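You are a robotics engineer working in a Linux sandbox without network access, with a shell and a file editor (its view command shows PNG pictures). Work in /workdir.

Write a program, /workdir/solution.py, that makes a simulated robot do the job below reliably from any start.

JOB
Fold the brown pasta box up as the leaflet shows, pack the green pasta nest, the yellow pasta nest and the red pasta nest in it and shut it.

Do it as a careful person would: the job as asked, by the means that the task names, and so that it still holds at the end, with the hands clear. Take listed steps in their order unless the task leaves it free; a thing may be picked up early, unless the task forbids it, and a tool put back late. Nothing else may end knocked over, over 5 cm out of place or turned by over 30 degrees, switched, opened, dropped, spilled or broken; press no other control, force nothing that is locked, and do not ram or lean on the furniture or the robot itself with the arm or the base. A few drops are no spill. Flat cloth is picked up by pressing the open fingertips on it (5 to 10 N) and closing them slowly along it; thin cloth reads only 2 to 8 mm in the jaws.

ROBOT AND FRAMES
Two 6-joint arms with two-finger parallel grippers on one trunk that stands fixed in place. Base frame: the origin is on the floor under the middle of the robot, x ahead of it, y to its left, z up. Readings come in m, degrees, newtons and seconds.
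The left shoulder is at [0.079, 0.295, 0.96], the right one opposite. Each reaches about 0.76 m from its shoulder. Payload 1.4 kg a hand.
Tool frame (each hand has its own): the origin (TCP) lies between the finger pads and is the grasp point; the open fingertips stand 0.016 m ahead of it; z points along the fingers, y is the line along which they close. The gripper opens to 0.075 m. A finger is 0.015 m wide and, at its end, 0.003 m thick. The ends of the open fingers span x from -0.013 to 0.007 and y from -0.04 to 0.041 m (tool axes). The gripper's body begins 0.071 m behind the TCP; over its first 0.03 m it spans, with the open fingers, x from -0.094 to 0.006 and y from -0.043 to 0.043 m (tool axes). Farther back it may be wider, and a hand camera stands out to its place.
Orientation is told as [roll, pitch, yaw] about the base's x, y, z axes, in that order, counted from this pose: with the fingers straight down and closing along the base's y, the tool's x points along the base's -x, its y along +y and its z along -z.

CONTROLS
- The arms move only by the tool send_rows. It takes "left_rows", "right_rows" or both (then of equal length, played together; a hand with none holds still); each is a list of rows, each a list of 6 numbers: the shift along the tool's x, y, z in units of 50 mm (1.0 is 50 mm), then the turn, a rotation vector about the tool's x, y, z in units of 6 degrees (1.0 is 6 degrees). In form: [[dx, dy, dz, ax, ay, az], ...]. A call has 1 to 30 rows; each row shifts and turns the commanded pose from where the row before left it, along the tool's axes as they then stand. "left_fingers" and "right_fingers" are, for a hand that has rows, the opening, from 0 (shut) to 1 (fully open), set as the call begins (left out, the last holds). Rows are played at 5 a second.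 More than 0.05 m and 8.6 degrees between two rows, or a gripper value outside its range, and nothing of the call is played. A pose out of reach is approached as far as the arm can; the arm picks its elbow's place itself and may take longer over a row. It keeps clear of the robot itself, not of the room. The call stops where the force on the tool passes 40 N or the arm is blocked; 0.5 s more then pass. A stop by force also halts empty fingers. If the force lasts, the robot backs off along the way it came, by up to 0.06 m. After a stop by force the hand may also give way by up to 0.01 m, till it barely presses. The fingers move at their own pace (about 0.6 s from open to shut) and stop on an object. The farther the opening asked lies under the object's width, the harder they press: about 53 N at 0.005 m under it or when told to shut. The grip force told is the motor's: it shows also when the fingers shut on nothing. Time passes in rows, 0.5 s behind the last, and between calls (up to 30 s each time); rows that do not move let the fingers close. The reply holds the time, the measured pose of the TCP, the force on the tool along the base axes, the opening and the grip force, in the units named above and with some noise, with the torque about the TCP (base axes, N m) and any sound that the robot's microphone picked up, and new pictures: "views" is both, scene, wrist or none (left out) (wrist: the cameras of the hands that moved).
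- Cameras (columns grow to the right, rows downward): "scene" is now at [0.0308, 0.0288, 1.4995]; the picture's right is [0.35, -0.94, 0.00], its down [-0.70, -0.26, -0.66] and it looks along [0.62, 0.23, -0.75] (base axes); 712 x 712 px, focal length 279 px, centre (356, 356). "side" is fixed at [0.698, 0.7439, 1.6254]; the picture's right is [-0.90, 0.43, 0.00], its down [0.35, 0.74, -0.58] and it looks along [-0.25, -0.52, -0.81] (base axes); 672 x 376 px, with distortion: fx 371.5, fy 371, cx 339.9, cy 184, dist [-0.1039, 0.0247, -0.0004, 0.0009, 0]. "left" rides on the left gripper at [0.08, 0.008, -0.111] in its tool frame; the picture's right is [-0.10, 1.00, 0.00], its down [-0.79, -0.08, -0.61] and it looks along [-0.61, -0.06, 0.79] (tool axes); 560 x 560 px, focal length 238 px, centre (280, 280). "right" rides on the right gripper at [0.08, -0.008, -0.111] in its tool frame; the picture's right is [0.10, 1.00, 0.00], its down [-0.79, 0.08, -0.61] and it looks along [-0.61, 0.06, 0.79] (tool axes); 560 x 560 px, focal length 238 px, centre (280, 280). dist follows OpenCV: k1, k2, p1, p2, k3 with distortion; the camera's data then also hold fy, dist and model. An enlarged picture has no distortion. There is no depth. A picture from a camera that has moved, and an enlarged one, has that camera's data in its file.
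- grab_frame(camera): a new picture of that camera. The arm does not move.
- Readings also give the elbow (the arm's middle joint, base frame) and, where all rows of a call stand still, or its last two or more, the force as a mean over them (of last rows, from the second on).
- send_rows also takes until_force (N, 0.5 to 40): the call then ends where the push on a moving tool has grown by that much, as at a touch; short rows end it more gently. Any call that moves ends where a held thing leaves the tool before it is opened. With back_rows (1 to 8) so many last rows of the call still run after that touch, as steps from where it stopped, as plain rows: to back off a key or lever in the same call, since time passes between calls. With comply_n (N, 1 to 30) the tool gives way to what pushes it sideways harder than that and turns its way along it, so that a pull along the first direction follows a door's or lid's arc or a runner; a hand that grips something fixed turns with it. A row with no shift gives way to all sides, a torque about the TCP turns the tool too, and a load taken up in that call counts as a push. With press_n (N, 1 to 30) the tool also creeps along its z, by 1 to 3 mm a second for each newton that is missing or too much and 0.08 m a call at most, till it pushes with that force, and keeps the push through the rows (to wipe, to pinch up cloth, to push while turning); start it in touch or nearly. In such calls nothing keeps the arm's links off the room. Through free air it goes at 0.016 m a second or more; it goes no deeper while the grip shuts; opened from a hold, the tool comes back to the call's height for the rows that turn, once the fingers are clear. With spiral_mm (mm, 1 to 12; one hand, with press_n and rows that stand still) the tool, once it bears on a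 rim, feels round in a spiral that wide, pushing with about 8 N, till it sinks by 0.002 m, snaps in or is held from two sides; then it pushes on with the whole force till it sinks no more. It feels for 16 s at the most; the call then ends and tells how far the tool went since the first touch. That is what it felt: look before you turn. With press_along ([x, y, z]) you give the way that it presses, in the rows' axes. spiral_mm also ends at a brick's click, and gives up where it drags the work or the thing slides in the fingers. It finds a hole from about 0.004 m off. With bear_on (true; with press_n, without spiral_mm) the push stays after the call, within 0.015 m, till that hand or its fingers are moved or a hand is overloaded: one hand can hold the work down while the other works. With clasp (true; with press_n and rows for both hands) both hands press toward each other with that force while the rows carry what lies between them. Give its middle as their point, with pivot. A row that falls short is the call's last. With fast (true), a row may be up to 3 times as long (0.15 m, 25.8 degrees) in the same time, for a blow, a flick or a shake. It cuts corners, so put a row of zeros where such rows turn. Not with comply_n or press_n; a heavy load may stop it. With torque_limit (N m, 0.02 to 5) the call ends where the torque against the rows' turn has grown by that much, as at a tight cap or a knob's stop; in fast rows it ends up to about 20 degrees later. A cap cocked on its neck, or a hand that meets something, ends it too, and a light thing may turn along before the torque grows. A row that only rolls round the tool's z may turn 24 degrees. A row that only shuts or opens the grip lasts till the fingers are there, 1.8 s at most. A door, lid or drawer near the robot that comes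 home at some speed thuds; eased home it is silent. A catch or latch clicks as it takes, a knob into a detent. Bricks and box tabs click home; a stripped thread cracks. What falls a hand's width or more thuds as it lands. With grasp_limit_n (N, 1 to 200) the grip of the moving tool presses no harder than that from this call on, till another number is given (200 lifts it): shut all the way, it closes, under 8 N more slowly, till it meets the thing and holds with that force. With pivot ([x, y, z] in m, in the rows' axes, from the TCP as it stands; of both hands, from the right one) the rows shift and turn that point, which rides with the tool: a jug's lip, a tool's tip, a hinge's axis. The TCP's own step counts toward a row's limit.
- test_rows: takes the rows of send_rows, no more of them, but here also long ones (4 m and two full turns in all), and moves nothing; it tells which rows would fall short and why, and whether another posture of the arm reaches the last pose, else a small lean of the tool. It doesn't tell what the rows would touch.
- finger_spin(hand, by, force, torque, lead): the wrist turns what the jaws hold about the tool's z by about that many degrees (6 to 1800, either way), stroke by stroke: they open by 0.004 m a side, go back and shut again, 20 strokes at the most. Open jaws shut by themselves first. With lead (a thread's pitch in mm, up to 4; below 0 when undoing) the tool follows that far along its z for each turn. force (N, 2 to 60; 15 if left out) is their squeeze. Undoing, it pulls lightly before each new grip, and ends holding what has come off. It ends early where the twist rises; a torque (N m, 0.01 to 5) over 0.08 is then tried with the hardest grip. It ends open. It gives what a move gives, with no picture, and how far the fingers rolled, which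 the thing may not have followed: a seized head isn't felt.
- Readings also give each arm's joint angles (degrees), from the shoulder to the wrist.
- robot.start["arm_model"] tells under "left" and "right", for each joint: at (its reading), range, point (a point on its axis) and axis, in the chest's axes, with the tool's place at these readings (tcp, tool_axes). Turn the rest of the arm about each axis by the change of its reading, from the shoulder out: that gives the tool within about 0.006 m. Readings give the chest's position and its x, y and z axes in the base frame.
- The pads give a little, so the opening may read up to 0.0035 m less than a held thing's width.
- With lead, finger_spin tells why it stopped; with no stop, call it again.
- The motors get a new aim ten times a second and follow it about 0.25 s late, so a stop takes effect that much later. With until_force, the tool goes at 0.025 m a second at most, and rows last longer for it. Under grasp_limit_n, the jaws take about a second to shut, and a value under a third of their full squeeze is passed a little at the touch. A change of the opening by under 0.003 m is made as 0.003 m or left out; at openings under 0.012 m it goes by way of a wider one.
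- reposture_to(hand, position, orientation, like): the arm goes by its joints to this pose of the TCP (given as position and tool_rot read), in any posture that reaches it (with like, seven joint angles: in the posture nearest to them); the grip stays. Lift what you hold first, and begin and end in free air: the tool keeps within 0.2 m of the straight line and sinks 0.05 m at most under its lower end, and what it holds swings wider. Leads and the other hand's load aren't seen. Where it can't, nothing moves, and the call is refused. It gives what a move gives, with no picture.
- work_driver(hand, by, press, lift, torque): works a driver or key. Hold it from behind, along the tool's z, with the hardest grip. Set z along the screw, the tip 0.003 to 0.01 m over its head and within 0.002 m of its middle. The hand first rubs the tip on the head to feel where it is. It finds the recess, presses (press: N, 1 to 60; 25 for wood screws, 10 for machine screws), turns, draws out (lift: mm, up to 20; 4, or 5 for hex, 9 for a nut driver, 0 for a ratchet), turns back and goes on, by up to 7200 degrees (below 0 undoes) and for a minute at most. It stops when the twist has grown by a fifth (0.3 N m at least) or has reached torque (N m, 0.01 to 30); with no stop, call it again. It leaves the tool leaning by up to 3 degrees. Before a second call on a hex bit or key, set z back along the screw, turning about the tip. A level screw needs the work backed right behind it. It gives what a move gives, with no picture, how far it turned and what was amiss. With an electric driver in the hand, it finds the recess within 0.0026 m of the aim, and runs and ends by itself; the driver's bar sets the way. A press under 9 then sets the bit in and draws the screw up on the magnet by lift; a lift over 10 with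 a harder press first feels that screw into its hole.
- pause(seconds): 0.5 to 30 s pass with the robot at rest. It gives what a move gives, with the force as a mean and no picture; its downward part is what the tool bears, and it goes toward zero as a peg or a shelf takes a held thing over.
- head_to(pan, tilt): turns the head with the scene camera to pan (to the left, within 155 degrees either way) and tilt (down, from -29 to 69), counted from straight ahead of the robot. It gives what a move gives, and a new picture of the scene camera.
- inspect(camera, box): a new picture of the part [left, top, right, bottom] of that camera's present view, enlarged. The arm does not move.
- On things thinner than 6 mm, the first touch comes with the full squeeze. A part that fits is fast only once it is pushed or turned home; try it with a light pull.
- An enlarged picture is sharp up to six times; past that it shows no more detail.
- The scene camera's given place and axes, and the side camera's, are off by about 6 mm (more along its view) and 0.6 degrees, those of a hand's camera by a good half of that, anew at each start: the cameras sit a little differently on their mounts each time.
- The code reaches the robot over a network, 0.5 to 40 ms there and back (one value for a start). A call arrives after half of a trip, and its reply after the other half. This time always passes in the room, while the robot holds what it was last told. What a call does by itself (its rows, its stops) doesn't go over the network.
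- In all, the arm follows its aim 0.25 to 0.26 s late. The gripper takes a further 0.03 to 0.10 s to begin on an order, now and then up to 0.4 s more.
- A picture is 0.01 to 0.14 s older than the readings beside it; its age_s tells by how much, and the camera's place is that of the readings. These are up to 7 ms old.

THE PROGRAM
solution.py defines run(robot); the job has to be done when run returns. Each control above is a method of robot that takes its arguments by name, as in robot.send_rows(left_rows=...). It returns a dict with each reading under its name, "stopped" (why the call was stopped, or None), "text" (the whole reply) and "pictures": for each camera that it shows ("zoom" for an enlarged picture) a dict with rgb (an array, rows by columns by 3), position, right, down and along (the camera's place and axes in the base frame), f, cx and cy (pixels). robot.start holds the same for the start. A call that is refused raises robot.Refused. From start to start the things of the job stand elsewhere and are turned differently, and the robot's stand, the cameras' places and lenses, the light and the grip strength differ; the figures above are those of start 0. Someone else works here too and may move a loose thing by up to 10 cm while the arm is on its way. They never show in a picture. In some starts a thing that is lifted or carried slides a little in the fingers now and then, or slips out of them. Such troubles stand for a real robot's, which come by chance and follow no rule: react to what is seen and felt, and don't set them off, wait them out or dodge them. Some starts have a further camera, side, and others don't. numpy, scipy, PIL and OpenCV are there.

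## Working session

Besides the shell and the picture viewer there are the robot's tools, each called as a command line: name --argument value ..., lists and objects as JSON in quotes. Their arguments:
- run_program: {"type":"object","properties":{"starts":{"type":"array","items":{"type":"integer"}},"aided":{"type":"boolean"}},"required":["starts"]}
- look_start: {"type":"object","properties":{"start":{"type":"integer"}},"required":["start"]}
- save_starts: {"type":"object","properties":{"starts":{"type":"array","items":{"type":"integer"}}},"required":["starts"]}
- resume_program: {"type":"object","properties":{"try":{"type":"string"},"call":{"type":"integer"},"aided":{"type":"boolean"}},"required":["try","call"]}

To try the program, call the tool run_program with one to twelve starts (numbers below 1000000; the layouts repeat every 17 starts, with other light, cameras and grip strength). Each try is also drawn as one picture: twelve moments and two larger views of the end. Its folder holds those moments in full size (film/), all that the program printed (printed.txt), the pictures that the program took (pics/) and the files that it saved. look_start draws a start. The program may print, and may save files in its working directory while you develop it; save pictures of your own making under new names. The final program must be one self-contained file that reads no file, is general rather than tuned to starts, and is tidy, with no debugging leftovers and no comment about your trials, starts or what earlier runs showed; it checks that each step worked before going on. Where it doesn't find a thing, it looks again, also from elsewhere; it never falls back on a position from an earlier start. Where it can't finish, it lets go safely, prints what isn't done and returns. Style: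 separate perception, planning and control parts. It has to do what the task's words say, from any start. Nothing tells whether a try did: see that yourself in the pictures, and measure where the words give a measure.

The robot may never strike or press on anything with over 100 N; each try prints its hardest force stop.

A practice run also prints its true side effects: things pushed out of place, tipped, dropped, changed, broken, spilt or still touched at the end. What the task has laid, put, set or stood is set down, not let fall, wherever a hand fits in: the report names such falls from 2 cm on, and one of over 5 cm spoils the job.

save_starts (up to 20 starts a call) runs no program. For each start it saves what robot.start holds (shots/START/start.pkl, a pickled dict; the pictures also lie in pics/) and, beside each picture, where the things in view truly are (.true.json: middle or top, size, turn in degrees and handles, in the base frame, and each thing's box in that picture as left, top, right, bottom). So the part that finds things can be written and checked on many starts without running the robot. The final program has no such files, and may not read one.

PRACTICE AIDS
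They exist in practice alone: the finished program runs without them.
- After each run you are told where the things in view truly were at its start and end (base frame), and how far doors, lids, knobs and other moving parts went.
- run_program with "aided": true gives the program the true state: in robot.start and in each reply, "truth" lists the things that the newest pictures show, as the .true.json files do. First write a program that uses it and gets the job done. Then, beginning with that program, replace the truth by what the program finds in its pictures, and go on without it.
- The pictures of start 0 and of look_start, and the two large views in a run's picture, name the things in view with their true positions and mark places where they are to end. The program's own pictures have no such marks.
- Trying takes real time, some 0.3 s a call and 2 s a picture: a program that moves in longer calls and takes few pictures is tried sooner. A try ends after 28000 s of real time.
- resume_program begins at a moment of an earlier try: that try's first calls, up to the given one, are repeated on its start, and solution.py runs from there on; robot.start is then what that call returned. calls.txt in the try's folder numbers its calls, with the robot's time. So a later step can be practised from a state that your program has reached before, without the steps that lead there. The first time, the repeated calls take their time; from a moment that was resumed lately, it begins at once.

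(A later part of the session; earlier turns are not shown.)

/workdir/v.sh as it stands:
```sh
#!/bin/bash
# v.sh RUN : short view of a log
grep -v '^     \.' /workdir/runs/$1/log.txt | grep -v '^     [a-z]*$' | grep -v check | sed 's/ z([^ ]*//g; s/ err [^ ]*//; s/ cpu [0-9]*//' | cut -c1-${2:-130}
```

run_program --starts '[14,17,19,28]' --aided true

```text
start 14: the program ran to its end; ended at 657 s after 314 calls; force stops 0; side effects: none; picture: runs/065_start14/film.png
truly, at the start (base frame, m): brown pasta box middle [0.286, 0.175, 0.751], turned 45.0 degrees; green pasta nest middle [0.429, -0.101, 0.771], turned -59.0 degrees; brown pasta box inside top [0.285, 0.176, 0.753], turned 45.0 degrees; yellow pasta nest middle [0.506, -0.055, 0.771], turned -9.0 degrees; red pasta nest middle [0.583, -0.008, 0.771], turned 41.0 degrees; brown pasta box front wall middle [0.357, 0.104, 0.751], turned to -0.0 degrees (shut 90.0, open 0.0); brown pasta box wall top middle [0.377, 0.084, 0.751], turned to -0.0 degrees (shut 90.0, open 0.0); brown pasta box left side middle [0.204, 0.093, 0.751], turned to 0.0 degrees (shut 90.0, open 0.0); brown pasta box back wall middle [0.215, 0.246, 0.751], turned to -0.0 degrees (shut 90.0, open 0.0); brown pasta box right side middle [0.368, 0.257, 0.751], turned to 0.0 degrees (shut 90.0, open 0.0); brown pasta box inner wall middle [0.396, 0.065, 0.751], turned to 0.0 degrees (shut 90.0, open 0.0); brown pasta box left front ear middle [0.277, 0.021, 0.751], turned to -0.0 degrees (shut 90.0, open 0.0); brown pasta box right front ear middle [0.44, 0.184, 0.751], turned to -0.0 degrees (shut 90.0, open 0.0); brown pasta box left back ear middle [0.134, 0.164, 0.751], turned to 0.0 degrees (shut 90.0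, open 0.0); brown pasta box right back ear middle [0.297, 0.327, 0.751], turned to 0.0 degrees (shut 90.0, open 0.0); brown pasta box lid middle [0.147, 0.314, 0.751], turned to 0.0 degrees (shut 90.0, open 0.0)
truly, at the end (base frame, m): brown pasta box middle [0.391, 0.208, 0.752], turned 60.0 degrees; green pasta nest middle [0.429, -0.101, 0.771], turned -59.0 degrees; brown pasta box inside top [0.39, 0.209, 0.753], turned 60.0 degrees; yellow pasta nest middle [0.506, -0.055, 0.771], turned -9.0 degrees; red pasta nest middle [0.583, -0.008, 0.771], turned 41.0 degrees; brown pasta box right back ear middle [0.361, 0.305, 0.78], turned to 87.0 degrees (shut 90.0, open 0.0); box leaflet middle [0.381, 0.572, 0.883], turned -40.0 degrees; brown pasta box right lid wing middle [0.27, 0.398, 0.752], turned to 0.0 degrees (shut 90.0, open 0.0); brown pasta box right side middle [0.439, 0.291, 0.775], turned to 78.3 degrees (shut 90.0, open 0.0); brown pasta box back wall middle [0.304, 0.257, 0.752], turned to 0.0 degrees (shut 90.0, open 0.0); brown pasta box lid middle [0.221, 0.305, 0.752], turned to -0.0 degrees (shut 90.0, open 0.0); brown pasta box left back ear middle [0.293, 0.183, 0.78], turned to 90.6 degrees (shut 90.0, open 0.0); brown pasta box right front ear middle [0.495, 0.228, 0.781], turned to 76.0 degrees (shut 90.0, open 0.0); brown pasta box lid flap middle [0.142, 0.35, 0.751], turned to 0.0 degrees (shut 90.0, open 0.0); brown pasta box left side middle [0.344, 0.124, 0.775], turned to 78.3 degrees (shut 90.0, open 0.0); brown pasta box left lid wing middle [0.166, 0.215, 0.752], turned to 0.1 degrees (shut 90.0, open 0.0)
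truly, parts that move: brown pasta box front wall turns from 90 (shut) to 0 (open) degrees: -0 at the start, -0 to 0.1 on the way, -0 at the end; brown pasta box wall top turns from 90 (shut) to 0 (open) degrees: -0 at the start, -0.1 to 98.3 on the way, 35.7 at the end; brown pasta box left side turns from 90 (shut) to 0 (open) degrees: 0 at the start, 0 to 136.6 on the way, 78.3 at the end; brown pasta box back wall turns from 90 (shut) to 0 (open) degrees: -0 at the start, -0.2 to 0.7 on the way, 0 at the end; brown pasta box right side turns from 90 (shut) to 0 (open) degrees: 0 at the start, 0 to 136.1 on the way, 78.3 at the end; brown pasta box inner wall turns from 90 (shut) to 0 (open) degrees: 0 at the start, -2.1 to 14.9 on the way, -1.6 at the end; brown pasta box left front ear turns from 90 (shut) to 0 (open) degrees: -0 at the start, -4.4 to 136.5 on the way, 78 at the end; brown pasta box right front ear turns from 90 (shut) to 0 (open) degrees: -0 at the start, -3.4 to 133.3 on the way, 76 at the end

start 17: the program ran to its end; ended at 1259 s after 608 calls; force stops 3, the hardest at 48 N; side effects: none; picture: runs/065_start17/film.png
truly, at the start (base frame, m): brown pasta box middle [0.428, 0.175, 0.751], turned 45.0 degrees; green pasta nest middle [0.567, -0.109, 0.771], turned -49.0 degrees; brown pasta box inside top [0.426, 0.176, 0.753], turned 45.0 degrees; yellow pasta nest middle [0.636, -0.05, 0.771], turned 1.0 degrees; red pasta nest middle [0.704, 0.008, 0.771], turned 51.0 degrees; brown pasta box back wall middle [0.356, 0.246, 0.751], turned to -0.0 degrees (shut 90.0, open 0.0); brown pasta box left back ear middle [0.275, 0.164, 0.751], turned to 0.0 degrees (shut 90.0, open 0.0); brown pasta box lid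 middle [0.289, 0.314, 0.751], turned to 0.0 degrees (shut 90.0, open 0.0); brown pasta box left lid wing middle [0.212, 0.241, 0.751], turned to 0.0 degrees (shut 90.0, open 0.0); brown pasta box left side middle [0.346, 0.093, 0.751], turned to 0.0 degrees (shut 90.0, open 0.0); brown pasta box right back ear middle [0.438, 0.328, 0.751], turned to 0.0 degrees (shut 90.0, open 0.0); brown pasta box right lid wing middle [0.361, 0.39, 0.751], turned to 0.0 degrees (shut 90.0, open 0.0); brown pasta box lid flap middle [0.224, 0.378, 0.751], turned to 0.0 degrees (shut 90.0, open 0.0); brown pasta box right side middle [0.509, 0.257, 0.751], turned to 0.0 degrees (shut 90.0, open 0.0); brown pasta box front wall middle [0.499, 0.104, 0.751], turned to -0.0 degrees (shut 90.0, open 0.0); brown pasta box left front ear middle [0.418, 0.021, 0.751], turned to -0.0 degrees (shut 90.0, open 0.0)
truly, at the end (base frame, m): brown pasta box middle [0.478, 0.044, 0.751], turned 40.0 degrees; green pasta nest middle [0.453, -0.005, 0.765], turned -67.0 degrees; brown pasta box inside top [0.477, 0.045, 0.753], turned 40.0 degrees; yellow pasta nest middle [0.447, 0.07, 0.765], turned -22.0 degrees; red pasta nest middle [0.516, 0.065, 0.765], turned 46.0 degrees; brown pasta box lid flap middle [0.442, 0.087, 0.942], turned to 30.9 degrees (shut 90.0, open 0.0); brown pasta box lid middle [0.421, 0.112, 0.859], turned to 52.4 degrees (shut 90.0, open 0.0); brown pasta box right lid wing middle [0.5, 0.153, 0.857], turned to 89.1 degrees (shut 90.0, open 0.0); box leaflet middle [0.534, 0.576, 0.883], turned -62.0 degrees; brown pasta box left lid wing middle [0.367, 0.043, 0.857], turned to 94.0 degrees (shut 90.0, open 0.0); brown pasta box right back ear middle [0.481, 0.142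, 0.776], turned to 90.6 degrees (shut 90.0, open 0.0); brown pasta box back wall middle [0.419, 0.115, 0.771], turned to 52.1 degrees (shut 90.0, open 0.0); brown pasta box left back ear middle [0.382, 0.058, 0.776], turned to 92.0 degrees (shut 90.0, open 0.0)
truly, parts that move: brown pasta box back wall turns from 90 (shut) to 0 (open) degrees: -0 at the start, -0.1 to 90.7 on the way, 52.1 at the end; brown pasta box left back ear turns from 90 (shut) to 0 (open) degrees: 0 at the start, 0 to 159.2 on the way, 92 at the end; brown pasta box lid turns from 90 (shut) to 0 (open) degrees: 0 at the start, -0.1 to 89.2 on the way, 52.4 at the end; brown pasta box left lid wing turns from 90 (shut) to 0 (open) degrees: 0 at the start, 0 to 165.6 on the way, 94 at the end; brown pasta box left side turns from 90 (shut) to 0 (open) degrees: 0 at the start, 0 to 133.2 on the way, 88.9 at the end; brown pasta box right back ear turns from 90 (shut) to 0 (open) degrees: 0 at the start, -4.2 to 157 on the way, 90.6 at the end; brown pasta box right lid wing turns from 90 (shut) to 0 (open) degrees: 0 at the start, 0 to 161.6 on the way, 89.1 at the end; brown pasta box lid flap turns from 90 (shut) to 0 (open) degrees: 0 at the start, 0 to 104.6 on the way, 30.9 at the end

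start 19: the program ran to its end; ended at 1063 s after 501 calls; force stops 0; side effects: none; picture: runs/065_start19/film.png
truly, at the start (base frame, m): brown pasta box middle [0.321, 0.14, 0.751], turned 45.0 degrees; green pasta nest middle [0.501, -0.154, 0.771], turned -46.0 degrees; brown pasta box inside top [0.32, 0.141, 0.753], turned 45.0 degrees; yellow pasta nest middle [0.566, -0.092, 0.771], turned 4.0 degrees; red pasta nest middle [0.631, -0.03, 0.771], turned 54.0 degrees; brown pasta box left front ear middle [0.312, -0.014, 0.751], turned to -0.0 degrees (shut 90.0, open 0.0); brown pasta box back wall middle [0.25, 0.211, 0.751], turned to -0.0 degrees (shut 90.0, open 0.0); brown pasta box left side middle [0.24, 0.058, 0.751], turned to 0.0 degrees (shut 90.0, open 0.0); brown pasta box front wall middle [0.393, 0.068, 0.751], turned to -0.0 degrees (shut 90.0, open 0.0); brown pasta box right side middle [0.403, 0.221, 0.751], turned to 0.0 degrees (shut 90.0, open 0.0); brown pasta box wall top middle [0.412, 0.049, 0.751], turned to -0.0 degrees (shut 90.0, open 0.0); brown pasta box left back ear middle [0.169, 0.129, 0.751], turned to 0.0 degrees (shut 90.0, open 0.0); brown pasta box inner wall middle [0.431, 0.03, 0.751], turned to 0.0 degrees (shut 90.0, open 0.0); brown pasta box right back ear middle [0.332, 0.292, 0.751], turned to 0.0 degrees (shut 90.0, open 0.0); brown pasta box right front ear middle [0.476, 0.149, 0.751], turned to -0.0 degrees (shut 90.0, open 0.0); brown pasta box lid middle [0.183, 0.278, 0.751], turned to 0.0 degrees (shut 90.0, open 0.0)
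truly, at the end (base frame, m): brown pasta box middle [0.377, 0.048, 0.751], turned 3.0 degrees; green pasta nest middle [0.422, 0.031, 0.765], turned -44.0 degrees; brown pasta box inside top [0.377, 0.05, 0.753], turned 3.0 degrees; yellow pasta nest middle [0.372, 0.08, 0.765], turned 5.0 degrees; red pasta nest middle [0.333, 0.028, 0.765], turned 119.0 degrees; box leaflet middle [0.424, 0.497, 0.883], turned -39.0 degrees; brown pasta box back wall middle [0.374, 0.126, 0.776], turned to 87.6 degrees (shut 90.0, open 0.0); brown pasta box left back ear middle [0.309, 0.118, 0.776], turned to 89.5 degrees (shut 90.0, open 0.0); brown pasta box right back ear middle [0.438, 0.124, 0.776], turned to 90.4 degrees (shut 90.0, open 0.0); brown pasta box lid middle [0.377, 0.055, 0.796], turned to 95.0 degrees (shut 90.0, open 0.0); brown pasta box left lid wing middle [0.291, 0.049, 0.778], turned to 92.5 degrees (shut 90.0, open 0.0); brown pasta box left side middle [0.286, 0.044, 0.776], turned to 89.7 degrees (shut 90.0, open 0.0); brown pasta box wall top middle [0.381, -0.025, 0.8], turned to 82.3 degrees (shut 90.0, open 0.0)
truly, parts that move: brown pasta box left front ear turns from 90 (shut) to 0 (open) degrees: -0 at the start, -4.7 to 134.2 on the way, 89.6 at the end; brown pasta box back wall turns from 90 (shut) to 0 (open) degrees: -0 at the start, -0.3 to 90.7 on the way, 87.6 at the end; brown pasta box left side turns from 90 (shut) to 0 (open) degrees: 0 at the start, 0 to 136.8 on the way, 89.7 at the end; brown pasta box front wall turns from 90 (shut) to 0 (open) degrees: -0 at the start, -0 to 91.5 on the way, 89.5 at the end; brown pasta box right side turns from 90 (shut) to 0 (open) degrees: 0 at the start, 0 to 138.1 on the way, 88.7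 at the end; brown pasta box wall top turns from 90 (shut) to 0 (open) degrees: -0 at the start, -0 to 103.8 on the way, 82.3 at the end; brown pasta box left back ear turns from 90 (shut) to 0 (open) degrees: 0 at the start, -4.7 to 154.3 on the way, 89.5 at the end; brown pasta box inner wall turns from 90 (shut) to 0 (open) degrees: 0 at the start, -1.7 to 109.1 on the way, 97.2 at the end

start 28: the program ran to its end; ended at 1023 s after 471 calls; force stops 0; side effects: none; picture: runs/065_start28/film.png
truly, at the start (base frame, m): brown pasta box middle [0.476, 0.171, 0.751], turned 0.0 degrees; green pasta nest middle [0.417, -0.15, 0.771], turned -93.0 degrees; brown pasta box inside top [0.476, 0.173, 0.753], turned 0.0 degrees; yellow pasta nest middle [0.507, -0.155, 0.771], turned -43.0 degrees; red pasta nest middle [0.597, -0.161, 0.771], turned 7.0 degrees; brown pasta box left side middle [0.36, 0.171, 0.751], turned to 0.0 degrees (shut 90.0, open 0.0); brown pasta box left front ear middle [0.36, 0.069, 0.751], turned to -0.0 degrees (shut 90.0, open 0.0); brown pasta box left back ear middle [0.361, 0.271, 0.751], turned to 0.0 degrees (shut 90.0, open 0.0); brown pasta box front wall middle [0.476, 0.07, 0.751], turned to -0.0 degrees (shut 90.0, open 0.0); pasta board middle [0.507, -0.155, 0.754], turned -93.0 degrees; brown pasta box wall top middle [0.476, 0.043, 0.751], turned to -0.0 degrees (shut 90.0, open 0.0); brown pasta box inner wall middle [0.476, 0.016, 0.751], turned to 0.0 degrees (shut 90.0, open 0.0); brown pasta box back wall middle [0.476, 0.272, 0.751], turned to -0.0 degrees (shut 90.0, open 0.0); brown pasta box left lid wing middle [0.371, 0.371, 0.751], turned to 0.0 degrees (shut 90.0, open 0.0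); brown pasta box lid middle [0.476, 0.367, 0.751], turned to 0.0 degrees (shut 90.0, open 0.0); brown pasta box right side middle [0.592, 0.171, 0.751], turned to 0.0 degrees (shut 90.0, open 0.0)
truly, at the end (base frame, m): brown pasta box middle [0.437, 0.093, 0.752], turned 3.0 degrees; green pasta nest middle [0.443, -0.165, 0.771], turned -92.0 degrees; brown pasta box inside top [0.437, 0.095, 0.753], turned 3.0 degrees; yellow pasta nest middle [0.507, -0.155, 0.771], turned -43.0 degrees; red pasta nest middle [0.597, -0.161, 0.771], turned 7.0 degrees; brown pasta box left lid wing middle [0.321, 0.286, 0.752], turned to 0.2 degrees (shut 90.0, open 0.0); brown pasta box lid flap middle [0.422, 0.38, 0.752], turned to 0.0 degrees (shut 90.0, open 0.0); brown pasta box lid middle [0.427, 0.289, 0.752], turned to -0.0 degrees (shut 90.0, open 0.0); brown pasta box left back ear middle [0.364, 0.16, 0.78], turned to 95.7 degrees (shut 90.0, open 0.0); brown pasta box back wall middle [0.432, 0.194, 0.752], turned to 0.0 degrees (shut 90.0, open 0.0); brown pasta box right lid wing middle [0.532, 0.297, 0.752], turned to 0.2 degrees (shut 90.0, open 0.0); brown pasta box right back ear middle [0.508, 0.17, 0.783], turned to 90.6 degrees (shut 90.0, open 0.0); brown pasta box left side middle [0.342, 0.088, 0.775], turned to 80.2 degrees (shut 90.0, open 0.0); pasta board middle [0.507, -0.155, 0.754], turned -93.0 degrees
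truly, parts that move: brown pasta box left side turns from 90 (shut) to 0 (open) degrees: 0 at the start, 0 to 137 on the way, 80.2 at the end; brown pasta box left front ear turns from 90 (shut) to 0 (open) degrees: -0 at the start, -5.1 to 135.5 on the way, 77.5 at the end; brown pasta box left back ear turns from 90 (shut) to 0 (open) degrees: 0 at the start, -5.1 to 165.5 on the way, 95.7 at the end; brown pasta box front wall turns from 90 (shut) to 0 (open) degrees: -0 at the start, -0.2 to 1.5 on the way, -0 at the end; brown pasta box wall top turns from 90 (shut) to 0 (open) degrees: -0 at the start, -0 to 96.3 on the way, 35.2 at the end; brown pasta box inner wall turns from 90 (shut) to 0 (open) degrees: 0 at the start, -1.9 to 14.9 on the way, -1.5 at the end; brown pasta box back wall turns from 90 (shut) to 0 (open) degrees: -0 at the start, -0.3 to 0.1 on the way, 0 at the end; brown pasta box left lid wing turns from 90 (shut) to 0 (open) degrees: 0 at the start, 0 to 0.2 on the way, 0.2 at the end
```

View /workdir/runs/065_start19/film.png

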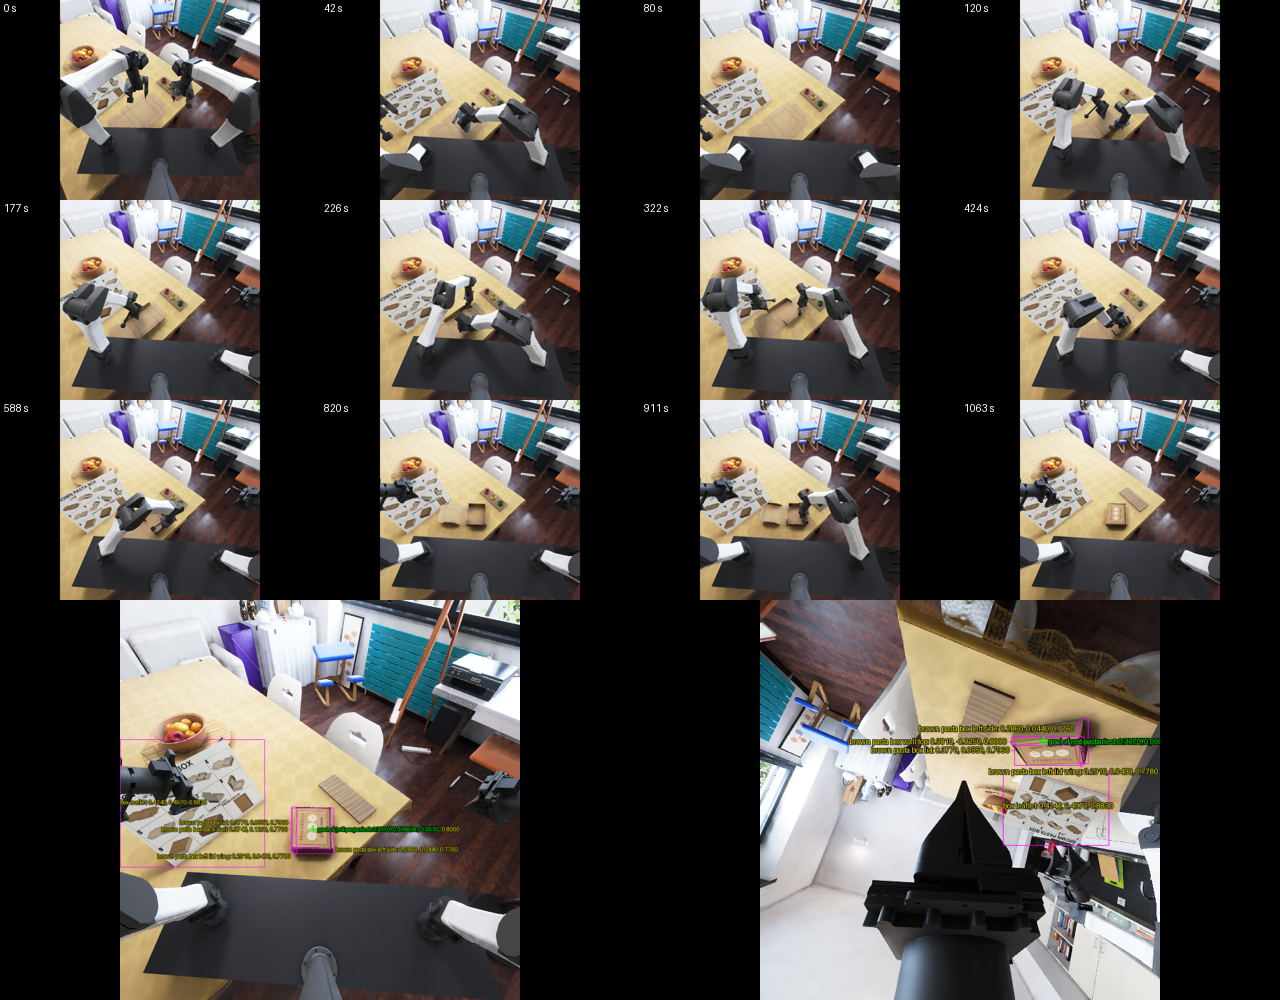

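```bash
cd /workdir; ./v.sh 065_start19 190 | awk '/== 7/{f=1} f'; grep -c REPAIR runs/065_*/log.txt
```

```text
== 7 the front wall t=375
  PLAN lug:l0.2 330,56 45
  LOOK #191 t=414 q=0.36 l7/0.34 r6/0.34 @335,60,45 []: L=70 R=80 lf=77 rf=77 lb=89 rb=96 stale L rf F T I lw
  PLAN hold:l0.9 nudge:r0.0 push:r0.1
  LOOK #209 t=453 q=0.36 l8/0.34 r6/0.33 @339,56,45 []: L=70 R=80 lf=77 rf=77 lb=89 rb=96 T=51 stale L rf F T I lw
  PLAN hold:l0.4 hoist:r0.3
  LOOK #225 t=489 q=0.33 l7/0.29 r7/0.31 @341,52,45 []: L=70 R=76 lf=77 rf=77 lb=89 rb=96 F=46 T=47 stale L rf F T lw
  PLAN lug:l0.0 341,52 45
  LOOK #236 t=507 q=0.32 l7/0.31 r8/0.34 @343,54,45 []: L=78 R=76 lf=77 rf=78 lb=89 rb=96 F=45 T=46 stale L rf F T lw
  PLAN lug:l0.0 343,54 45
  LOOK #247 t=524 q=0.33 l7/0.30 r7/0.32 @343,53,45 []: L=78 R=80 lf=77 rf=77 lb=89 rb=96 F=44 T=45 stale L rf F T lw
  PLAN hold:l0.0 roll:r0.0
   STOP 263 stopped in row 3 (right hand): the held thing left the tool; the commanded pose is now the
   !! heard: click, click
  LOOK #279 t=577 q=0.36 l6/0.31 r5/0.34 @343,53,45 []: L=89 R=89 lf=90 rf=89 lb=89 rb=96 F=89 T=78 I=96 stale L rf F T I lw
== 8 the back wall t=577
  PLAN lug:l0.0 383,53 30
  LOOK #290 t=596 q=0.39 l5/0.38 r7/0.35 @382,52,31 []: L=89 R=89 lf=90 rf=89 lb=89 rb=96 F=89 T=79 I=99 stale L rf F T I
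  PLAN hold:r0.4 nudge:l0.5
  LOOK #304 t=624 q=0.40 l8/0.38 r8/0.34 @382,52,31 []: L=89 R=89 lf=89 rf=89 lb=89 rb=96 F=89 T=79 I=99 P=20 stale L lf rf F T I
  PLAN lug:l0.0 422,12 31
  LOOK #315 t=644 q=0.41 l7/0.39 r6/0.37 @421,10,31 []: L=89 R=89 lf=90 rf=89 lb=89 rb=96 F=89 T=80 I=100 P=20 stale L R rf F I
  PLAN hold:r0.3 push:l1.0
  LOOK #329 t=680 q=0.36 l9/0.41 r8/0.35 @421,10,31 []: L=89 R=89 lf=90 rf=89 lb=89 rb=96 F=89 T=80 I=99 B=39 D=7 P=21 stale L R rf F I
  PLAN hold:r0.0 lay:l0.0
  LOOK #341 t=706 q=0.39 l8/0.39 r7/0.35 @421,10,31 []: L=89 R=90 lf=90 rf=89 lb=89 rb=96 F=89 T=80 I=99 B=3 D=3 P=21 stale L R rf F I
== 9 the left wing t=706
  PLAN lug:l0.0 381,50 1
  LOOK #352 t=731 q=0.38 l8/0.38 r8/0.37 @381,50,2 []: L=89 R=89 lf=89 rf=89 lb=89 rb=96 F=89 T=82 I=102 B=4 D=3 P=21 stale R lf rf F T I
  PLAN hold:r1.0 nudge:l0.2 push:l0.3 set:l0.1
   !! left hand out of reach, approached as far as the arm can: row 12 (row 12: the arm would meet the robot's body; short by 
  MISHAP a pose is out of reach
  withdraw
  LOOK #372 t=783 q=0.39 l9/0.15 r8/0.27 @381,50,2 [P=-3]: L=89 R=89 lf=89 rf=89 lb=89 rb=96 F=89 T=80 I=98 B=5 D=3 P=21 lw=41 stale R lf rf F T I
  PLAN hold:r0.7 set:l0.1
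  LOOK #386 t=820 q=0.39 l10/0.34 r9/0.35 @381,50,2 [P=-3]: L=89 R=89 lf=89 rf=89 lb=89 rb=96 F=89 T=79 I=100 B=5 D=3 P=21 lw=93 stale R lf rf F T I
== 10 the right wing t=820
  PLAN hold:r0.9 nudge:l0.2 push:l0.8 set:l0.3
  LOOK #411 t=876 q=0.36 l11/0.34 r7/0.34 @382,50,2 [P=-6]: L=89 R=89 lf=89 rf=89 lb=89 rb=96 F=89 T=80 I=102 B=6 D=3 P=21 lw=93 rw=96 stale R lf rf F I
== 11 the flap t=876
  PLAN hold:r0.4 push:l0.6
  LOOK #423 t=902 q=0.36 l11/0.37 r9/0.34 @383,50,2 [D=-3]: L=89 R=89 lf=89 rf=89 lb=89 rb=96 F=89 T=80 I=99 B=6 D=3 P=49 lw=93 rw=96 stale R lf rf F I
== 12 raising the lid t=902
  PLAN hold:r0.5 set:l0.5
  LOOK #437 t=939 q=0.35 l11/0.09 r8/0.30 @383,50,2 [T=-4 B=3 D=-3]: L=89 R=89 lf=89 rf=89 lb=89 rb=96 F=89 T=80 I=101 B=43 D=7 P=49 lw=93 rw=96 stale R lf rf F I
== 13 packing the green nest t=939
  PLAN carry:r0.2
    nest off [ 3. -6.  0.]
  LOOK #449 t=964 q=0.36 l11/0.37 r9/0.31 @383,50,2 [P=-3]: L=89 R=88 lf=89 rf=89 lb=89 rb=96 F=89 T=79 I=98 B=43 D=7 P=49 lw=93 rw=96 stale R lf rf F T I
  NESTS #450 red 634,-28,756 yellow 569,-90,756 err -2,1,0; green 43,-20 err -0,0,-0;
== 14 packing the yellow nest t=964
  PLAN carry:r0.2
    nest off [ 4. -5.  0.]
  LOOK #462 t=990 q=0.37 l10/0.35 r7/0.32 @383,49,2 [P=-3]: L=89 R=88 lf=89 rf=89 lb=89 rb=96 F=89 T=80 I=98 B=43 D=7 P=49 lw=93 rw=96 stale R lf rf F I
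  NESTS #464 red 634,-28,756 yellow -5,32 err -2,0,-0; green 43,-20 err -0,0,-0;
== 15 packing the red nest t=990
  PLAN carry:r1.4
    nest off [ 1. -5.  0.]
  LOOK #476 t=1018 q=0.37 l10/0.35 r8/0.33 @383,49,2 [P=-3]: L=89 R=89 lf=89 rf=89 lb=89 rb=96 F=89 T=80 I=98 B=43 D=7 P=49 lw=93 rw=96 stale R lf rf F T I
  NESTS #478 yellow -5,32 green 42,-21 err -1,-1,-0; red -47,-18 err -2,-0,-0;
== 16 shutting the lid t=1018
  PLAN shut:l0.5 hold:r0.1 hold:r0.1
  LOOK #501 t=1062 q=0.33 l12/0.38 r6/0.38 @380,48,3 [rb=8 D=-4]: L=90 R=91 lf=88 rf=89 lb=90 rb=90 F=90 T=82 I=98 B=88 D=95 P=59 lw=92 rw=95 stale R lf rf F I P rw
DONE t=1062 cpu=128
runs/065_start14/log.txt:0
runs/065_start17/log.txt:2
runs/065_start19/log.txt:0
runs/065_start28/log.txt:2
```

```bash
cd /workdir && ./v.sh 065_start14 150 | awk '/== 7/{f=1} f' | sed 's/L=.*rb=[0-9]*//'; echo; ./v.sh 065_start28 170 | awk '/== 7/{f=1} f'| sed 's/L=.*rb=[0-9]*//'; grep -B1 REPAIR runs/065_start{28,17}/log.txt | cut -c1-230
```

```text
== 7 the front wall t=375
  PLAN hold:r1.2 nudge:l0.1 push:l0.9
   !! right hand out of reach, approached as far as the arm can: row 8 (row 8: the arm would meet the other arm; short by 0.00
  MISHAP a pose is out of reach
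  withdraw
   !! left hand out of reach, approached as far as the arm can: row 1 (row 1: the arm would meet the other arm; short by 0.012
   !! right hand out of reach, approached as far as the arm can: row 1 (row 1: the arm would meet the other arm; short by 0.01
  LOOK #206 t=422 q=0.37 l5/0.38 r17/0.40 @388,246,60 []:  T=49 stale lf F T I
  PLAN hold:l0.7 hoist:r1.0
  LOOK #222 t=456 q=0.37 l4/0.29 r14/0.33 @389,246,60 []:  T=35 stale lf F T I
  PLAN hold:l0.5 hoist:r1.0
  LOOK #238 t=490 q=0.37 l4/0.30 r16/0.33 @389,246,60 []:  T=34 stale lf F T I
  PLAN hold:l1.1 hoist:r1.5
  LOOK #254 t=527 q=0.38 l4/0.29 r16/0.33 @389,246,60 []:  T=34 stale lf F T I
  PLAN hold:l0.8 hoist:r1.7
  LOOK #270 t=562 q=0.37 l4/0.28 r16/0.33 @389,244,61 []:  T=34 stale lf F T I
  PLAN lug:l0.3 389,204 61
  LOOK #281 t=587 q=0.36 l5/0.36 r16/0.42 @389,210,60 []:  T=35 stale lf F T I
  PLAN hold:l0.5 hoist:r0.8
  LOOK #298 t=621 q=0.35 l5/0.29 r17/0.32 @389,210,60 []:  T=34 stale lf F T I
  PLAN hold:l0.8 hoist:r1.5
  LOOK #314 t=656 q=0.35 l5/0.29 r16/0.32 @389,210,61 []:  T=35 stale lf F T I
TROUBLE it does not stay folded
  withdraw

== 7 the front wall t=742
  PLAN hold:l1.7 nudge:r0.4 push:r0.1
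  LOOK #364 t=777 q=0.41 l6/0.35 r5/0.34 @436,137,2 []:  T=46 stale rf F T I
  PLAN hold:l0.4 hoist:r1.2
  LOOK #380 t=816 q=0.40 l7/0.30 r5/0.13 @435,135,2 []:  F=1 T=33 stale rf F T I
  PLAN hold:l0.4 hoist:r1.0
  LOOK #396 t=854 q=0.39 l7/0.29 r5/-0.00 @436,135,2 []:  T=33 stale rf F T I
  PLAN hold:l0.7 hoist:r1.5
  LOOK #412 t=890 q=0.40 l5/0.29 r5/0.16 @435,133,2 []:  T=34 stale rf F T I
  PLAN hold:l1.2 hoist:r1.7
  LOOK #428 t=928 q=0.41 l5/0.32 r5/0.21 @435,132,2 []:  F=1 T=33 stale rf F T I
  PLAN lug:l0.3 435,92 2
  LOOK #439 t=949 q=0.41 l5/0.37 r5/0.37 @433,96,3 []:  F=1 T=33 stale R lf rf F T I
  PLAN hold:l0.8 hoist:r0.7
  LOOK #455 t=987 q=0.41 l5/0.31 r5/0.21 @432,95,3 []:  F=1 T=33 stale R lf rf F T I
  PLAN hold:l1.2 hoist:r1.4
  LOOK #471 t=1022 q=0.42 l5/0.31 r5/0.20 @432,94,3 []:  F=1 T=33 stale R lf rf F T I
TROUBLE it does not stay folded
  withdraw
runs/065_start28/log.txt-  LOOK #69 t=151 q=0.41 l8/0.33 r7/0.37 @473,175,-1 err -0.8,-0.5,-0.2 [L=-66] cpu 2: L=71 stale R rf F T I
runs/065_start28/log.txt:  REPAIR L=71 False
--
runs/065_start28/log.txt-  LOOK #82 t=183 q=0.41 l6/0.39 r8/0.45 @473,175,-1 err -1.0,0.3,-0.2 [L=-62] cpu 2: L=80 lf=-1 lb=-1 stale R rf F T I
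runs/065_start28/log.txt:  REPAIR L=80 False
--
runs/065_start17/log.txt-  LOOK #585 t=1212 q=0.28 l9/0.43 r20/0.26 @461,83,36 err 1.0,5.9,0.5 [B=3 D=-3 lw=-3] cpu 2: L=89 R=89 lf=89 rf=89 lb=92 rb=90 F=91 T=82 I=98 B=49 D=50 P=31 lw=95 rw=92 stale L lf rf F T I
runs/065_start17/log.txt:  REPAIR  True
--
runs/065_start17/log.txt-  LOOK #596 t=1234 q=0.26 l25/0.26 r19/0.02 @472,61,40 err 1.6,4.9,0.5 [P=-4 lw=-4 rw=-3] cpu 2: L=90 R=89 lf=89 rf=89 lb=92 rb=91 F=91 T=87 I=95 B=52 D=52 P=31 lw=95 rw=91 stale L R lf rf F T I
runs/065_start17/log.txt:  REPAIR  True
```

```bash
cd /workdir && ./v.sh 065_start17 220 | awk '/== 7/{f=1} f' | sed 's/L=.*rb=[0-9]*//; s/stale.*//'
```

```text
== 7 the front wall t=356
  PLAN lug:l0.0 358,174 29
  LOOK #177 t=387 q=0.37 l3/0.40 r16/0.38 @367,179,30 []:  
  PLAN hold:r1.3 nudge:l0.1 push:l1.5
  LOOK #196 t=432 q=0.38 l5/0.38 r18/0.31 @368,179,30 []:  T=44 
  PLAN hold:l0.6 hoist:r0.5
  LOOK #212 t=468 q=0.36 l4/0.33 r15/0.35 @370,177,31 []:  F=45 T=48 
  PLAN lug:l0.0 370,177 31
  LOOK #223 t=484 q=0.36 l3/0.36 r16/0.33 @372,177,30 []:  F=44 T=47 
  PLAN lug:l0.0 372,177 30
  LOOK #234 t=500 q=0.36 l4/0.37 r16/0.32 @370,175,30 []:  F=41 T=47 
  PLAN hold:l0.0 roll:r0.2
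   STOP 258 stopped in row 4 (right hand): the held thing left the tool; the commanded pose is now the
   !! heard: click, click
  LOOK #273 t=562 q=0.37 l6/0.35 r16/0.38 @370,175,30 []:  F=89 T=81 I=99 
== 8 the back wall t=562
  PLAN lug:l0.0 410,175 30
  LOOK #284 t=580 q=0.35 l5/0.36 r16/0.41 @409,177,31 []:  F=89 T=81 I=101 
  PLAN hold:r1.0 nudge:l0.3
  LOOK #305 t=622 q=0.37 l6/0.37 r18/0.37 @411,182,31 []:  F=90 T=81 I=99 P=32 
  PLAN hold:r0.9 push:l0.1
  LOOK #318 t=663 q=0.32 l4/0.43 r15/0.37 @411,182,31 [lb=-3]:  F=89 T=81 I=102 B=39 D=8 P=32 
  PLAN hold:r0.4 lay:l0.0
  LOOK #330 t=692 q=0.36 l5/0.36 r18/0.39 @411,183,31 []:  F=89 T=81 I=101 B=3 D=3 P=32 
== 9 the left wing t=692
  PLAN lug:l0.0 491,103 61
  LOOK #341 t=721 q=0.38 l6/0.37 r18/0.40 @490,107,60 []:  F=89 T=77 I=96 B=4 D=3 P=32 
  PLAN hold:l0.4 nudge:r0.5 push:r0.3 set:r0.2
  LOOK #364 t=769 q=0.37 l8/0.31 r17/0.36 @490,107,60 []:  F=89 T=77 I=96 B=4 D=3 P=32 lw=96 
== 10 the right wing t=769
  PLAN hold:r0.4 nudge:l0.0 push:l0.0 set:l0.0
  LOOK #387 t=816 q=0.37 l6/0.27 r17/0.35 @490,103,62 []:  F=89 T=77 I=96 B=5 D=4 P=32 lw=96 rw=25 
  PLAN hold:r0.4 push:l0.0 set:l0.0
  LOOK #404 t=852 q=0.34 l5/0.33 r17/0.41 @489,103,62 []:  F=89 T=78 I=96 B=5 D=3 P=32 lw=96 rw=93 
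== 11 the flap t=852
  PLAN hold:r0.2 push:l0.8
  LOOK #416 t=882 q=0.35 l5/0.33 r15/0.41 @488,103,62 []:  F=89 T=79 I=96 B=5 D=3 P=51 lw=96 rw=93 
== 12 raising the lid t=882
  PLAN hold:r0.5 set:l0.7
  LOOK #430 t=924 q=0.31 l5/0.02 r15/-0.02 @490,103,62 [R=4 lw=4]:  F=89 T=81 I=98 B=43 D=9 P=52 lw=96 rw=93 
== 13 packing the green nest t=924
  PLAN carry:r1.4
    nest off [2. 1. 0.]
  LOOK #442 t=950 q=0.35 l3/0.36 r16/0.36 @488,103,62 [P=-3]:  F=89 T=80 I=96 B=43 D=9 P=52 lw=96 rw=93 
  NESTS #443 yellow 637,-54,759 red 706,3,759 err -0,-1,0; green -49,-19 err -1,-1,-0;
== 14 packing the yellow nest t=950
  PLAN carry:r1.8
    nest off [ 5. -2.  0.]
  LOOK #455 t=977 q=0.37 l3/0.35 r17/0.36 @488,103,62 []:  F=88 T=80 I=96 B=43 D=9 P=52 lw=96 rw=93 
  NESTS #457 red 706,3,759 yellow -6,37 err -0,-1,-0; green -49,-19 err -1,-1,-0;
== 15 packing the red nest t=977
  PLAN carry:r2.9
    nest off [9. 3. 0.]
  MISHAP the fingers have missed the nest
  withdraw
  LOOK #467 t=1000 q=0.38 l3/0.36 r16/0.37 @488,103,62 []:  F=88 T=80 I=96 B=43 D=9 P=52 lw=96 rw=93 
  NESTS #469 red 702,-8,759 yellow -6,37 err -0,-1,-0; green -49,-19 err -1,-1,-0;
  PLAN carry:r2.4
    nest off [5. 4. 0.]
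  LOOK #481 t=1022 q=0.37 l3/0.37 r16/0.37 @488,103,62 []:  F=88 T=80 I=96 B=43 D=9 P=52 lw=96 rw=93 
  NESTS #483 red 557,-74,759 yellow -7,38 err -1,-1,-0; green -49,-19 err -1,-1,-0;
  PLAN carry:l0.7
    nest off [ 8. -2.  0.]
  LOOK #495 t=1049 q=0.35 l4/0.37 r15/0.37 @489,102,62 [P=-4]:  F=88 T=79 I=97 B=43 D=8 P=52 lw=96 rw=93 
  NESTS #497 yellow -6,39 red 41,-6 err -2,-0,-0; green -48,-18 err -2,-1,-0;
== 16 shutting the lid t=1049
  PLAN lug:l0.2 489,102 47
  LOOK #508 t=1068 q=0.34 l3/0.35 r15/0.38 @489,103,48 [P=-3]:  F=88 T=79 I=95 B=43 D=8 P=52 lw=96 rw=93 
  PLAN shut:l0.1 hold:r0.8 hold:r0.6
  LOOK #532 t=1117 q=0.37 l3/-0.01 r15/0.33 @491,97,47 [lb=6 P=-3]:  F=89 T=80 I=98 B=52 D=52 P=31 lw=95 rw=93 
  PLAN shut:l0.0 hold:r1.0 hold:r0.6
   STOP 537 stopped in row 11 (left hand): the force on the tool passed its limit at 41 N (the reading
  MISHAP stopped in row 11 (left hand): the force on the tool passed its limit at 41 N (the readings are from after the stop); the commanded pose is now the measured one
  withdraw
  LOOK #547 t=1139 q=0.37 l10/0.39 r20/0.35 l6/0.39 r17/0.36 @509,73,50 []:  F=89 T=72 I=100 B=52 D=52 P=31 lw=95 rw=92 
  PLAN lug:r0.5 469,73 50
  MISHAP the box is not where it was
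  withdraw
  LOOK #555 t=1160 q=0.37 l6/0.41 r17/0.37 @509,73,50 []:  F=89 T=77 I=97 B=52 D=52 P=31 lw=95 rw=92 
  PLAN lug:r1.2 469,73 35
  LOOK #571 t=1180 q=0.35 l5/0.37 r16/0.11 l8/0.37 r16/0.05 @462,79,36 [lb=3 rb=5 B=7 D=-6 rw=-4]:  F=83 T=81 I=97 B=49 D=50 P=31 lw=95 rw=92 
  PLAN shut:l0.0 hold:r0.4 hold:r0.2
  MISHAP the box is not where it was
  withdraw
   !! right hand out of reach, approached as far as the arm can: row 3 (row 3: the arm can't take that pose from this posture;
  LOOK #578 t=1198 q=0.29 l9/0.40 r16/0.10 @463,81,36 [rb=5 B=4 D=-4 rw=-3]:  F=92 T=78 I=101 B=49 D=50 P=31 lw=95 rw=92 
  PLAN shut:l0.4 hold:r0.5 hold:r0.4
  MISHAP the box is not where it was
  withdraw
  LOOK #585 t=1212 q=0.28 l9/0.43 r20/0.26 @461,83,36 [B=3 D=-3 lw=-3]:  F=91 T=82 I=98 B=49 D=50 P=31 lw=95 rw=92 
  REPAIR  True
  PLAN shut:l0.5 hold:r1.2 hold:r0.6
   STOP 590 stopped in row 12 (left hand): the force on the tool passed its limit at 47 N (the reading
  MISHAP stopped in row 12 (left hand): the force on the tool passed its limit at 47 N (the readings are from after the stop); the commanded pose is now the measured one
  withdraw
  LOOK #596 t=1234 q=0.26 l25/0.26 r19/0.02 @472,61,40 [P=-4 lw=-4 rw=-3]:  F=91 T=87 I=95 B=52 D=52 P=31 lw=95 rw=91 
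  REPAIR  True
  PLAN shut:l0.0 hold:r0.4 hold:r0.2
   STOP 601 stopped in row 11 (left hand): the force on the tool passed its limit at 48 N (the reading
  MISHAP stopped in row 11 (left hand): the force on the tool passed its limit at 48 N (the readings are from after the stop); the commanded pose is now the measured one
  withdraw
  LOOK #607 t=1255 q=0.38 l5/0.45 r16/0.35 @480,40,40 []:  F=89 T=79 I=100 B=52 D=52 P=31 lw=94 rw=89 
TROUBLE it does not stay folded
  withdraw
```

```bash
cd /workdir && for r in 065_start19 065_start17; do awk '/== 16/{f=1} f' runs/$r/log.txt | awk '/PLAN shut/{f=1} f' | head -21 | cut -c1-190; done;  awk '/== 7/{f=1} f' runs/065_start14/log.txt | grep -m1 -A11 "hoist:" | cut -c1-170;  awk '/== 7/{f=1} f' runs/065_start28/log.txt | grep -m1 -A11 "hoist:" | cut -c1-170; awk '/== 7/{f=1} f' runs/065_start19/log.txt | grep -m1 -A11 "hoist:" | cut -c1-170
```

```text
  PLAN shut:l0.5 z(41,-70,-59)x(-9,-3,-3) hold:r0.1 z(-0,53,-85)x(-10,0,0) hold:r0.1 z(21,9,-97)x(-10,-2,-2)
    check 0.34/0.37
     . 481 r 2,-86,31 F-1,3,-4 R5 || 
     . 483 l 4,29,82 F4,-16,-19 R4 g75 | r 4,-78,33 F-0,3,-2 R1 || lb=90 T=81 B=90 D=60 @383,45,1
     . 485 r -8,-93,95 F-1,-1,2 R5 | l 3,29,81 F4,-15,-19 R4 g75 || @384,45,1
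     . 486 r -10,-87,83 F-1,1,0 R2 | l 3,29,80 F3,-15,-18 R4 g75 || D=61 P=60
     . 487 r -10,-82,74 F-0,3,2 R9 | l 4,29,80 F3,-15,-18 R5 g75 || B=89 D=63 P=73 @384,46,1
     . 488 r -10,-75,68 F-0,4,2 R9 | l 4,29,80 F4,-16,-18 R6 g75 || P=88
     . 489 r -11,-66,64 F-0,5,1 R9 | l 4,29,80 F4,-16,-19 R6 g75 || P=102
     . 490 r -11,-71,53 F-0,7,2 R6 | l 3,27,75 F3,-16,-20 R13 g75 || lb=89 B=87 D=69 P=96
     . 491 r -12,-68,49 F-0,5,1 R6 | l 4,25,66 F0,-10,-18 R14 g75 || rb=89 F=89 B=86 D=81 P=92 @384,47,2
     . 492 r -4,-59,50 F-1,1,3 R6 | l 3,24,51 F-1,-6,-18 R8 g75 || lb=90 rb=90 F=90 T=82 I=97 B=88 D=95 P=84 rw=95 @380,52,3
     . 493 l 4,21,51 F2,-11,-29 R19 g75 || lb=91 rb=92 B=91 D=92 P=88
     . 494 r -2,-88,52 F-1,-2,5 R3 || @380,51,3
     . 495 l 3,21,51 F3,-12,-31 R19 g75 || @381,50,3
     . 496 l 3,21,49 F2,-8,-32 R25 g75 || lb=94 rb=94 @381,49,3
     . 497 l 11,59,107 F-1,-5,-7 R2 g75 || lb=90 rb=90 B=88 D=95 P=84 lw=92 @382,48,3
  LOOK #501 t=1062 q=0.33 l12/0.38 r6/0.38 @380,48,3 err -2.5,-0.7,-0.1 [rb=8 D=-4] cpu 2: L=90 R=91 lf=88 rf=89 lb=90 rb=90 F=90 T=82 I=98 B=88 D=95 P=59 lw=92 rw=95 stale R lf rf F I P rw
DONE t=1062 cpu=128
  PLAN shut:l0.1 z(-0,-77,-64)x(-10,-0,0) hold:r0.8 z(59,33,-74)x(-6,8,-1) hold:r0.6 z(59,0,-81)x(-8,-2,-6)
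    check 0.26/0.34
     . 511 r -3,-80,33 F2,1,-0 R5 || 
     . 513 l 1,19,77 F0,-0,-4 R7 g75 | r -4,-80,32 F1,2,-0 R7 || B=91 D=66 P=50 @489,103,48
     . 516 r 2,-90,96 F2,0,1 R9 | l 1,20,75 F0,2,-1 R3 g75 || B=90 D=68 P=49
     . 517 r 1,-84,84 F1,1,1 R10 | l 2,21,74 F0,2,-0 R5 g75 || D=69 P=53
     . 518 r 2,-78,77 F0,1,1 R5 | l 2,19,72 F0,2,1 R4 g75 || D=72 P=58 @487,105,48
     . 519 r 0,-70,71 F-0,2,1 R8 | l 1,16,70 F0,2,2 R4 g75 || lb=90 B=86 D=80 P=59 @484,108,48
     . 520 r 3,-66,69 F0,4,-0 R4 | l 0,16,67 F0,1,2 R4 g75 || lb=89 rb=89 D=83 @481,110,48
     . 521 r 2,-67,62 F2,3,-3 R2 | l -1,14,59 F0,1,2 R8 g75 || B=87 D=87 P=47 @479,112,49
     . 522 r 1,-64,57 F1,2,-2 R4 | l 1,13,56 F-0,-3,-8 R18 g75 || lb=90 rb=90 B=88 D=89 P=23
     . 523 r 3,-58,56 F1,2,-2 R2 | l 0,13,55 F0,-1,-16 R26 g75 || lb=92 rb=92 F=89 B=89 P=11 @482,108,48
     . 524 l 1,12,55 F1,-1,-20 R27 g75 || lb=93 rb=93 F=90 B=91 D=88 P=10 @485,104,48
     . 525 r 3,-85,63 F-0,1,-1 R8 || 
     . 526 l 1,12,55 F2,4,-15 R20 g75 || @488,100,48
     . 527 l -1,13,54 F2,5,-20 R24 g75 || @489,100,48
     . 528 l 0,45,108 F1,7,8 R5 g75 || lb=92 rb=91 B=88 D=84 P=30 @490,97,47
  LOOK #532 t=1117 q=0.37 l3/-0.01 r15/0.33 @491,97,47 err -0.4,0.3,0.1 [lb=6 P=-3] cpu 2: L=89 R=89 lf=89 rf=89 lb=89 rb=89 F=89 T=80 I=98 B=52 D=52 P=31 lw=95 rw=93 stale L lf rf F T I
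  PLAN shut:l0.0 z(0,-77,-64)x(-10,-0,0) hold:r1.0 z(59,43,-69)x(-6,8,0) hold:r0.6 z(59,-0,-81)x(-8,-2,-6)
    check 0.24/0.37
     . 535 r -5,-80,29 F2,0,-0 R3 || lb=89 rb=89 B=52 D=52 P=31 lw=95 @491,97,47
  PLAN hold:l0.7 z(-15,-25,-96)x(-3,9,-2) hoist:r1.0 z(71,26,-66)x(-7,3,-7)
    check 0.36/0.37
     . 209 l 58,57,1 F-0,-0,-14 R21 || rb=87
     hoist
     . 211 r 1,-134,19 F1,1,-2 R11 g44 | l 57,57,1 F-0,0,-14 R21 || T=31 I=-2
     . 212 r -2,-130,16 F1,0,-2 R3 || T=36
     . 213 r 0,-59,64 F2,-3,-2 R2 | l 57,57,1 F0,-2,-14 R21 || 
     . 215 r 1,-106,59 F3,-1,-4 R1 | l 58,57,1 F-0,0,-14 R21 || 
     . 216 r -0,-107,58 F3,-1,-4 R5 g44 || 
     . 217 r -29,-103,84 F3,-1,-3 R8 g44 || 
     . 218 l 58,55,11 F0,0,7 R3 || 
  LOOK #222 t=456 q=0.37 l4/0.29 r14/0.33 @389,246,60 err 0.2,0.1,0.3 [] cpu 2: L=79 R=70 lf=78 rf=76 lb=91 rb=87 T=35 stale lf F T I
  PLAN hold:l0.4 z(-26,-41,-87)x(3,-9,3) hoist:r1.2 z(71,26,-66)x(-7,3,-7)
    check 0.40/0.41
     . 367 l 1,71,1 F-1,-1,-19 R17 || 
     hoist
     . 369 r -2,-127,18 F8,5,-9 R2 g44 | l 1,71,1 F-1,-1,-20 R18 || T=32 I=-1
     . 370 r -2,-127,17 F5,3,-6 R1 || T=35
     . 371 r -2,-57,59 F3,-0,-2 R7 | l 0,71,1 F-1,-2,-19 R18 || @436,136,2
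     . 373 r -2,-101,53 F4,1,-5 R7 | l -0,70,1 F-1,0,-19 R17 || 
     . 374 r -1,-98,55 F5,1,-6 R4 g43 || 
     . 375 r -27,-89,79 F1,-0,-1 R6 g43 || 
     . 376 l -2,71,10 F-0,2,2 R2 || @436,135,2
  LOOK #380 t=816 q=0.40 l7/0.30 r5/0.13 @435,135,2 err -1.3,0.1,-0.1 [] cpu 2: L=80 R=70 lf=78 rf=80 lb=96 rb=91 F=1 T=33 stale rf F T I
  PLAN hold:l0.4 z(-13,-47,-87)x(-8,-4,3) hoist:r0.3 z(45,33,-83)x(-9,2,-4)
    check 0.35/0.36
     . 212 l -1,68,4 F2,6,-16 R24 || @341,53,45
     hoist
     . 214 r 18,-131,5 F0,3,1 R3 g44 | l -0,68,5 F3,6,-13 R18 || T=42 I=-1 @341,52,45
     . 215 r 20,-125,5 F-1,0,3 R2 g2 || R=79 F=2 T=63 I=3
     . 216 r 21,-73,59 F1,2,-3 R9 g2 | l -1,68,5 F2,4,-15 R17 || R=76 lf=92 rf=90 F=85 T=41 I=-2 B=2 @342,52,45 tilt2
     . 218 r 21,-102,44 F1,1,-1 R3 g2 | l -0,67,5 F2,6,-16 R19 || lf=77 rf=77 F=54 T=48
     . 219 r 21,-100,45 F1,0,-2 R2 g44 || F=46
     . 220 r 9,-92,74 F-2,0,3 R5 g44 || @342,51,45
     . 221 l -3,75,13 F6,12,14 R4 || 
  LOOK #225 t=489 q=0.33 l7/0.29 r7/0.31 @341,52,45 err -0.4,0.9,-0.0 [] cpu 2: L=70 R=76 lf=77 rf=77 lb=89 rb=96 F=46 T=47 stale L rf F T lw
```

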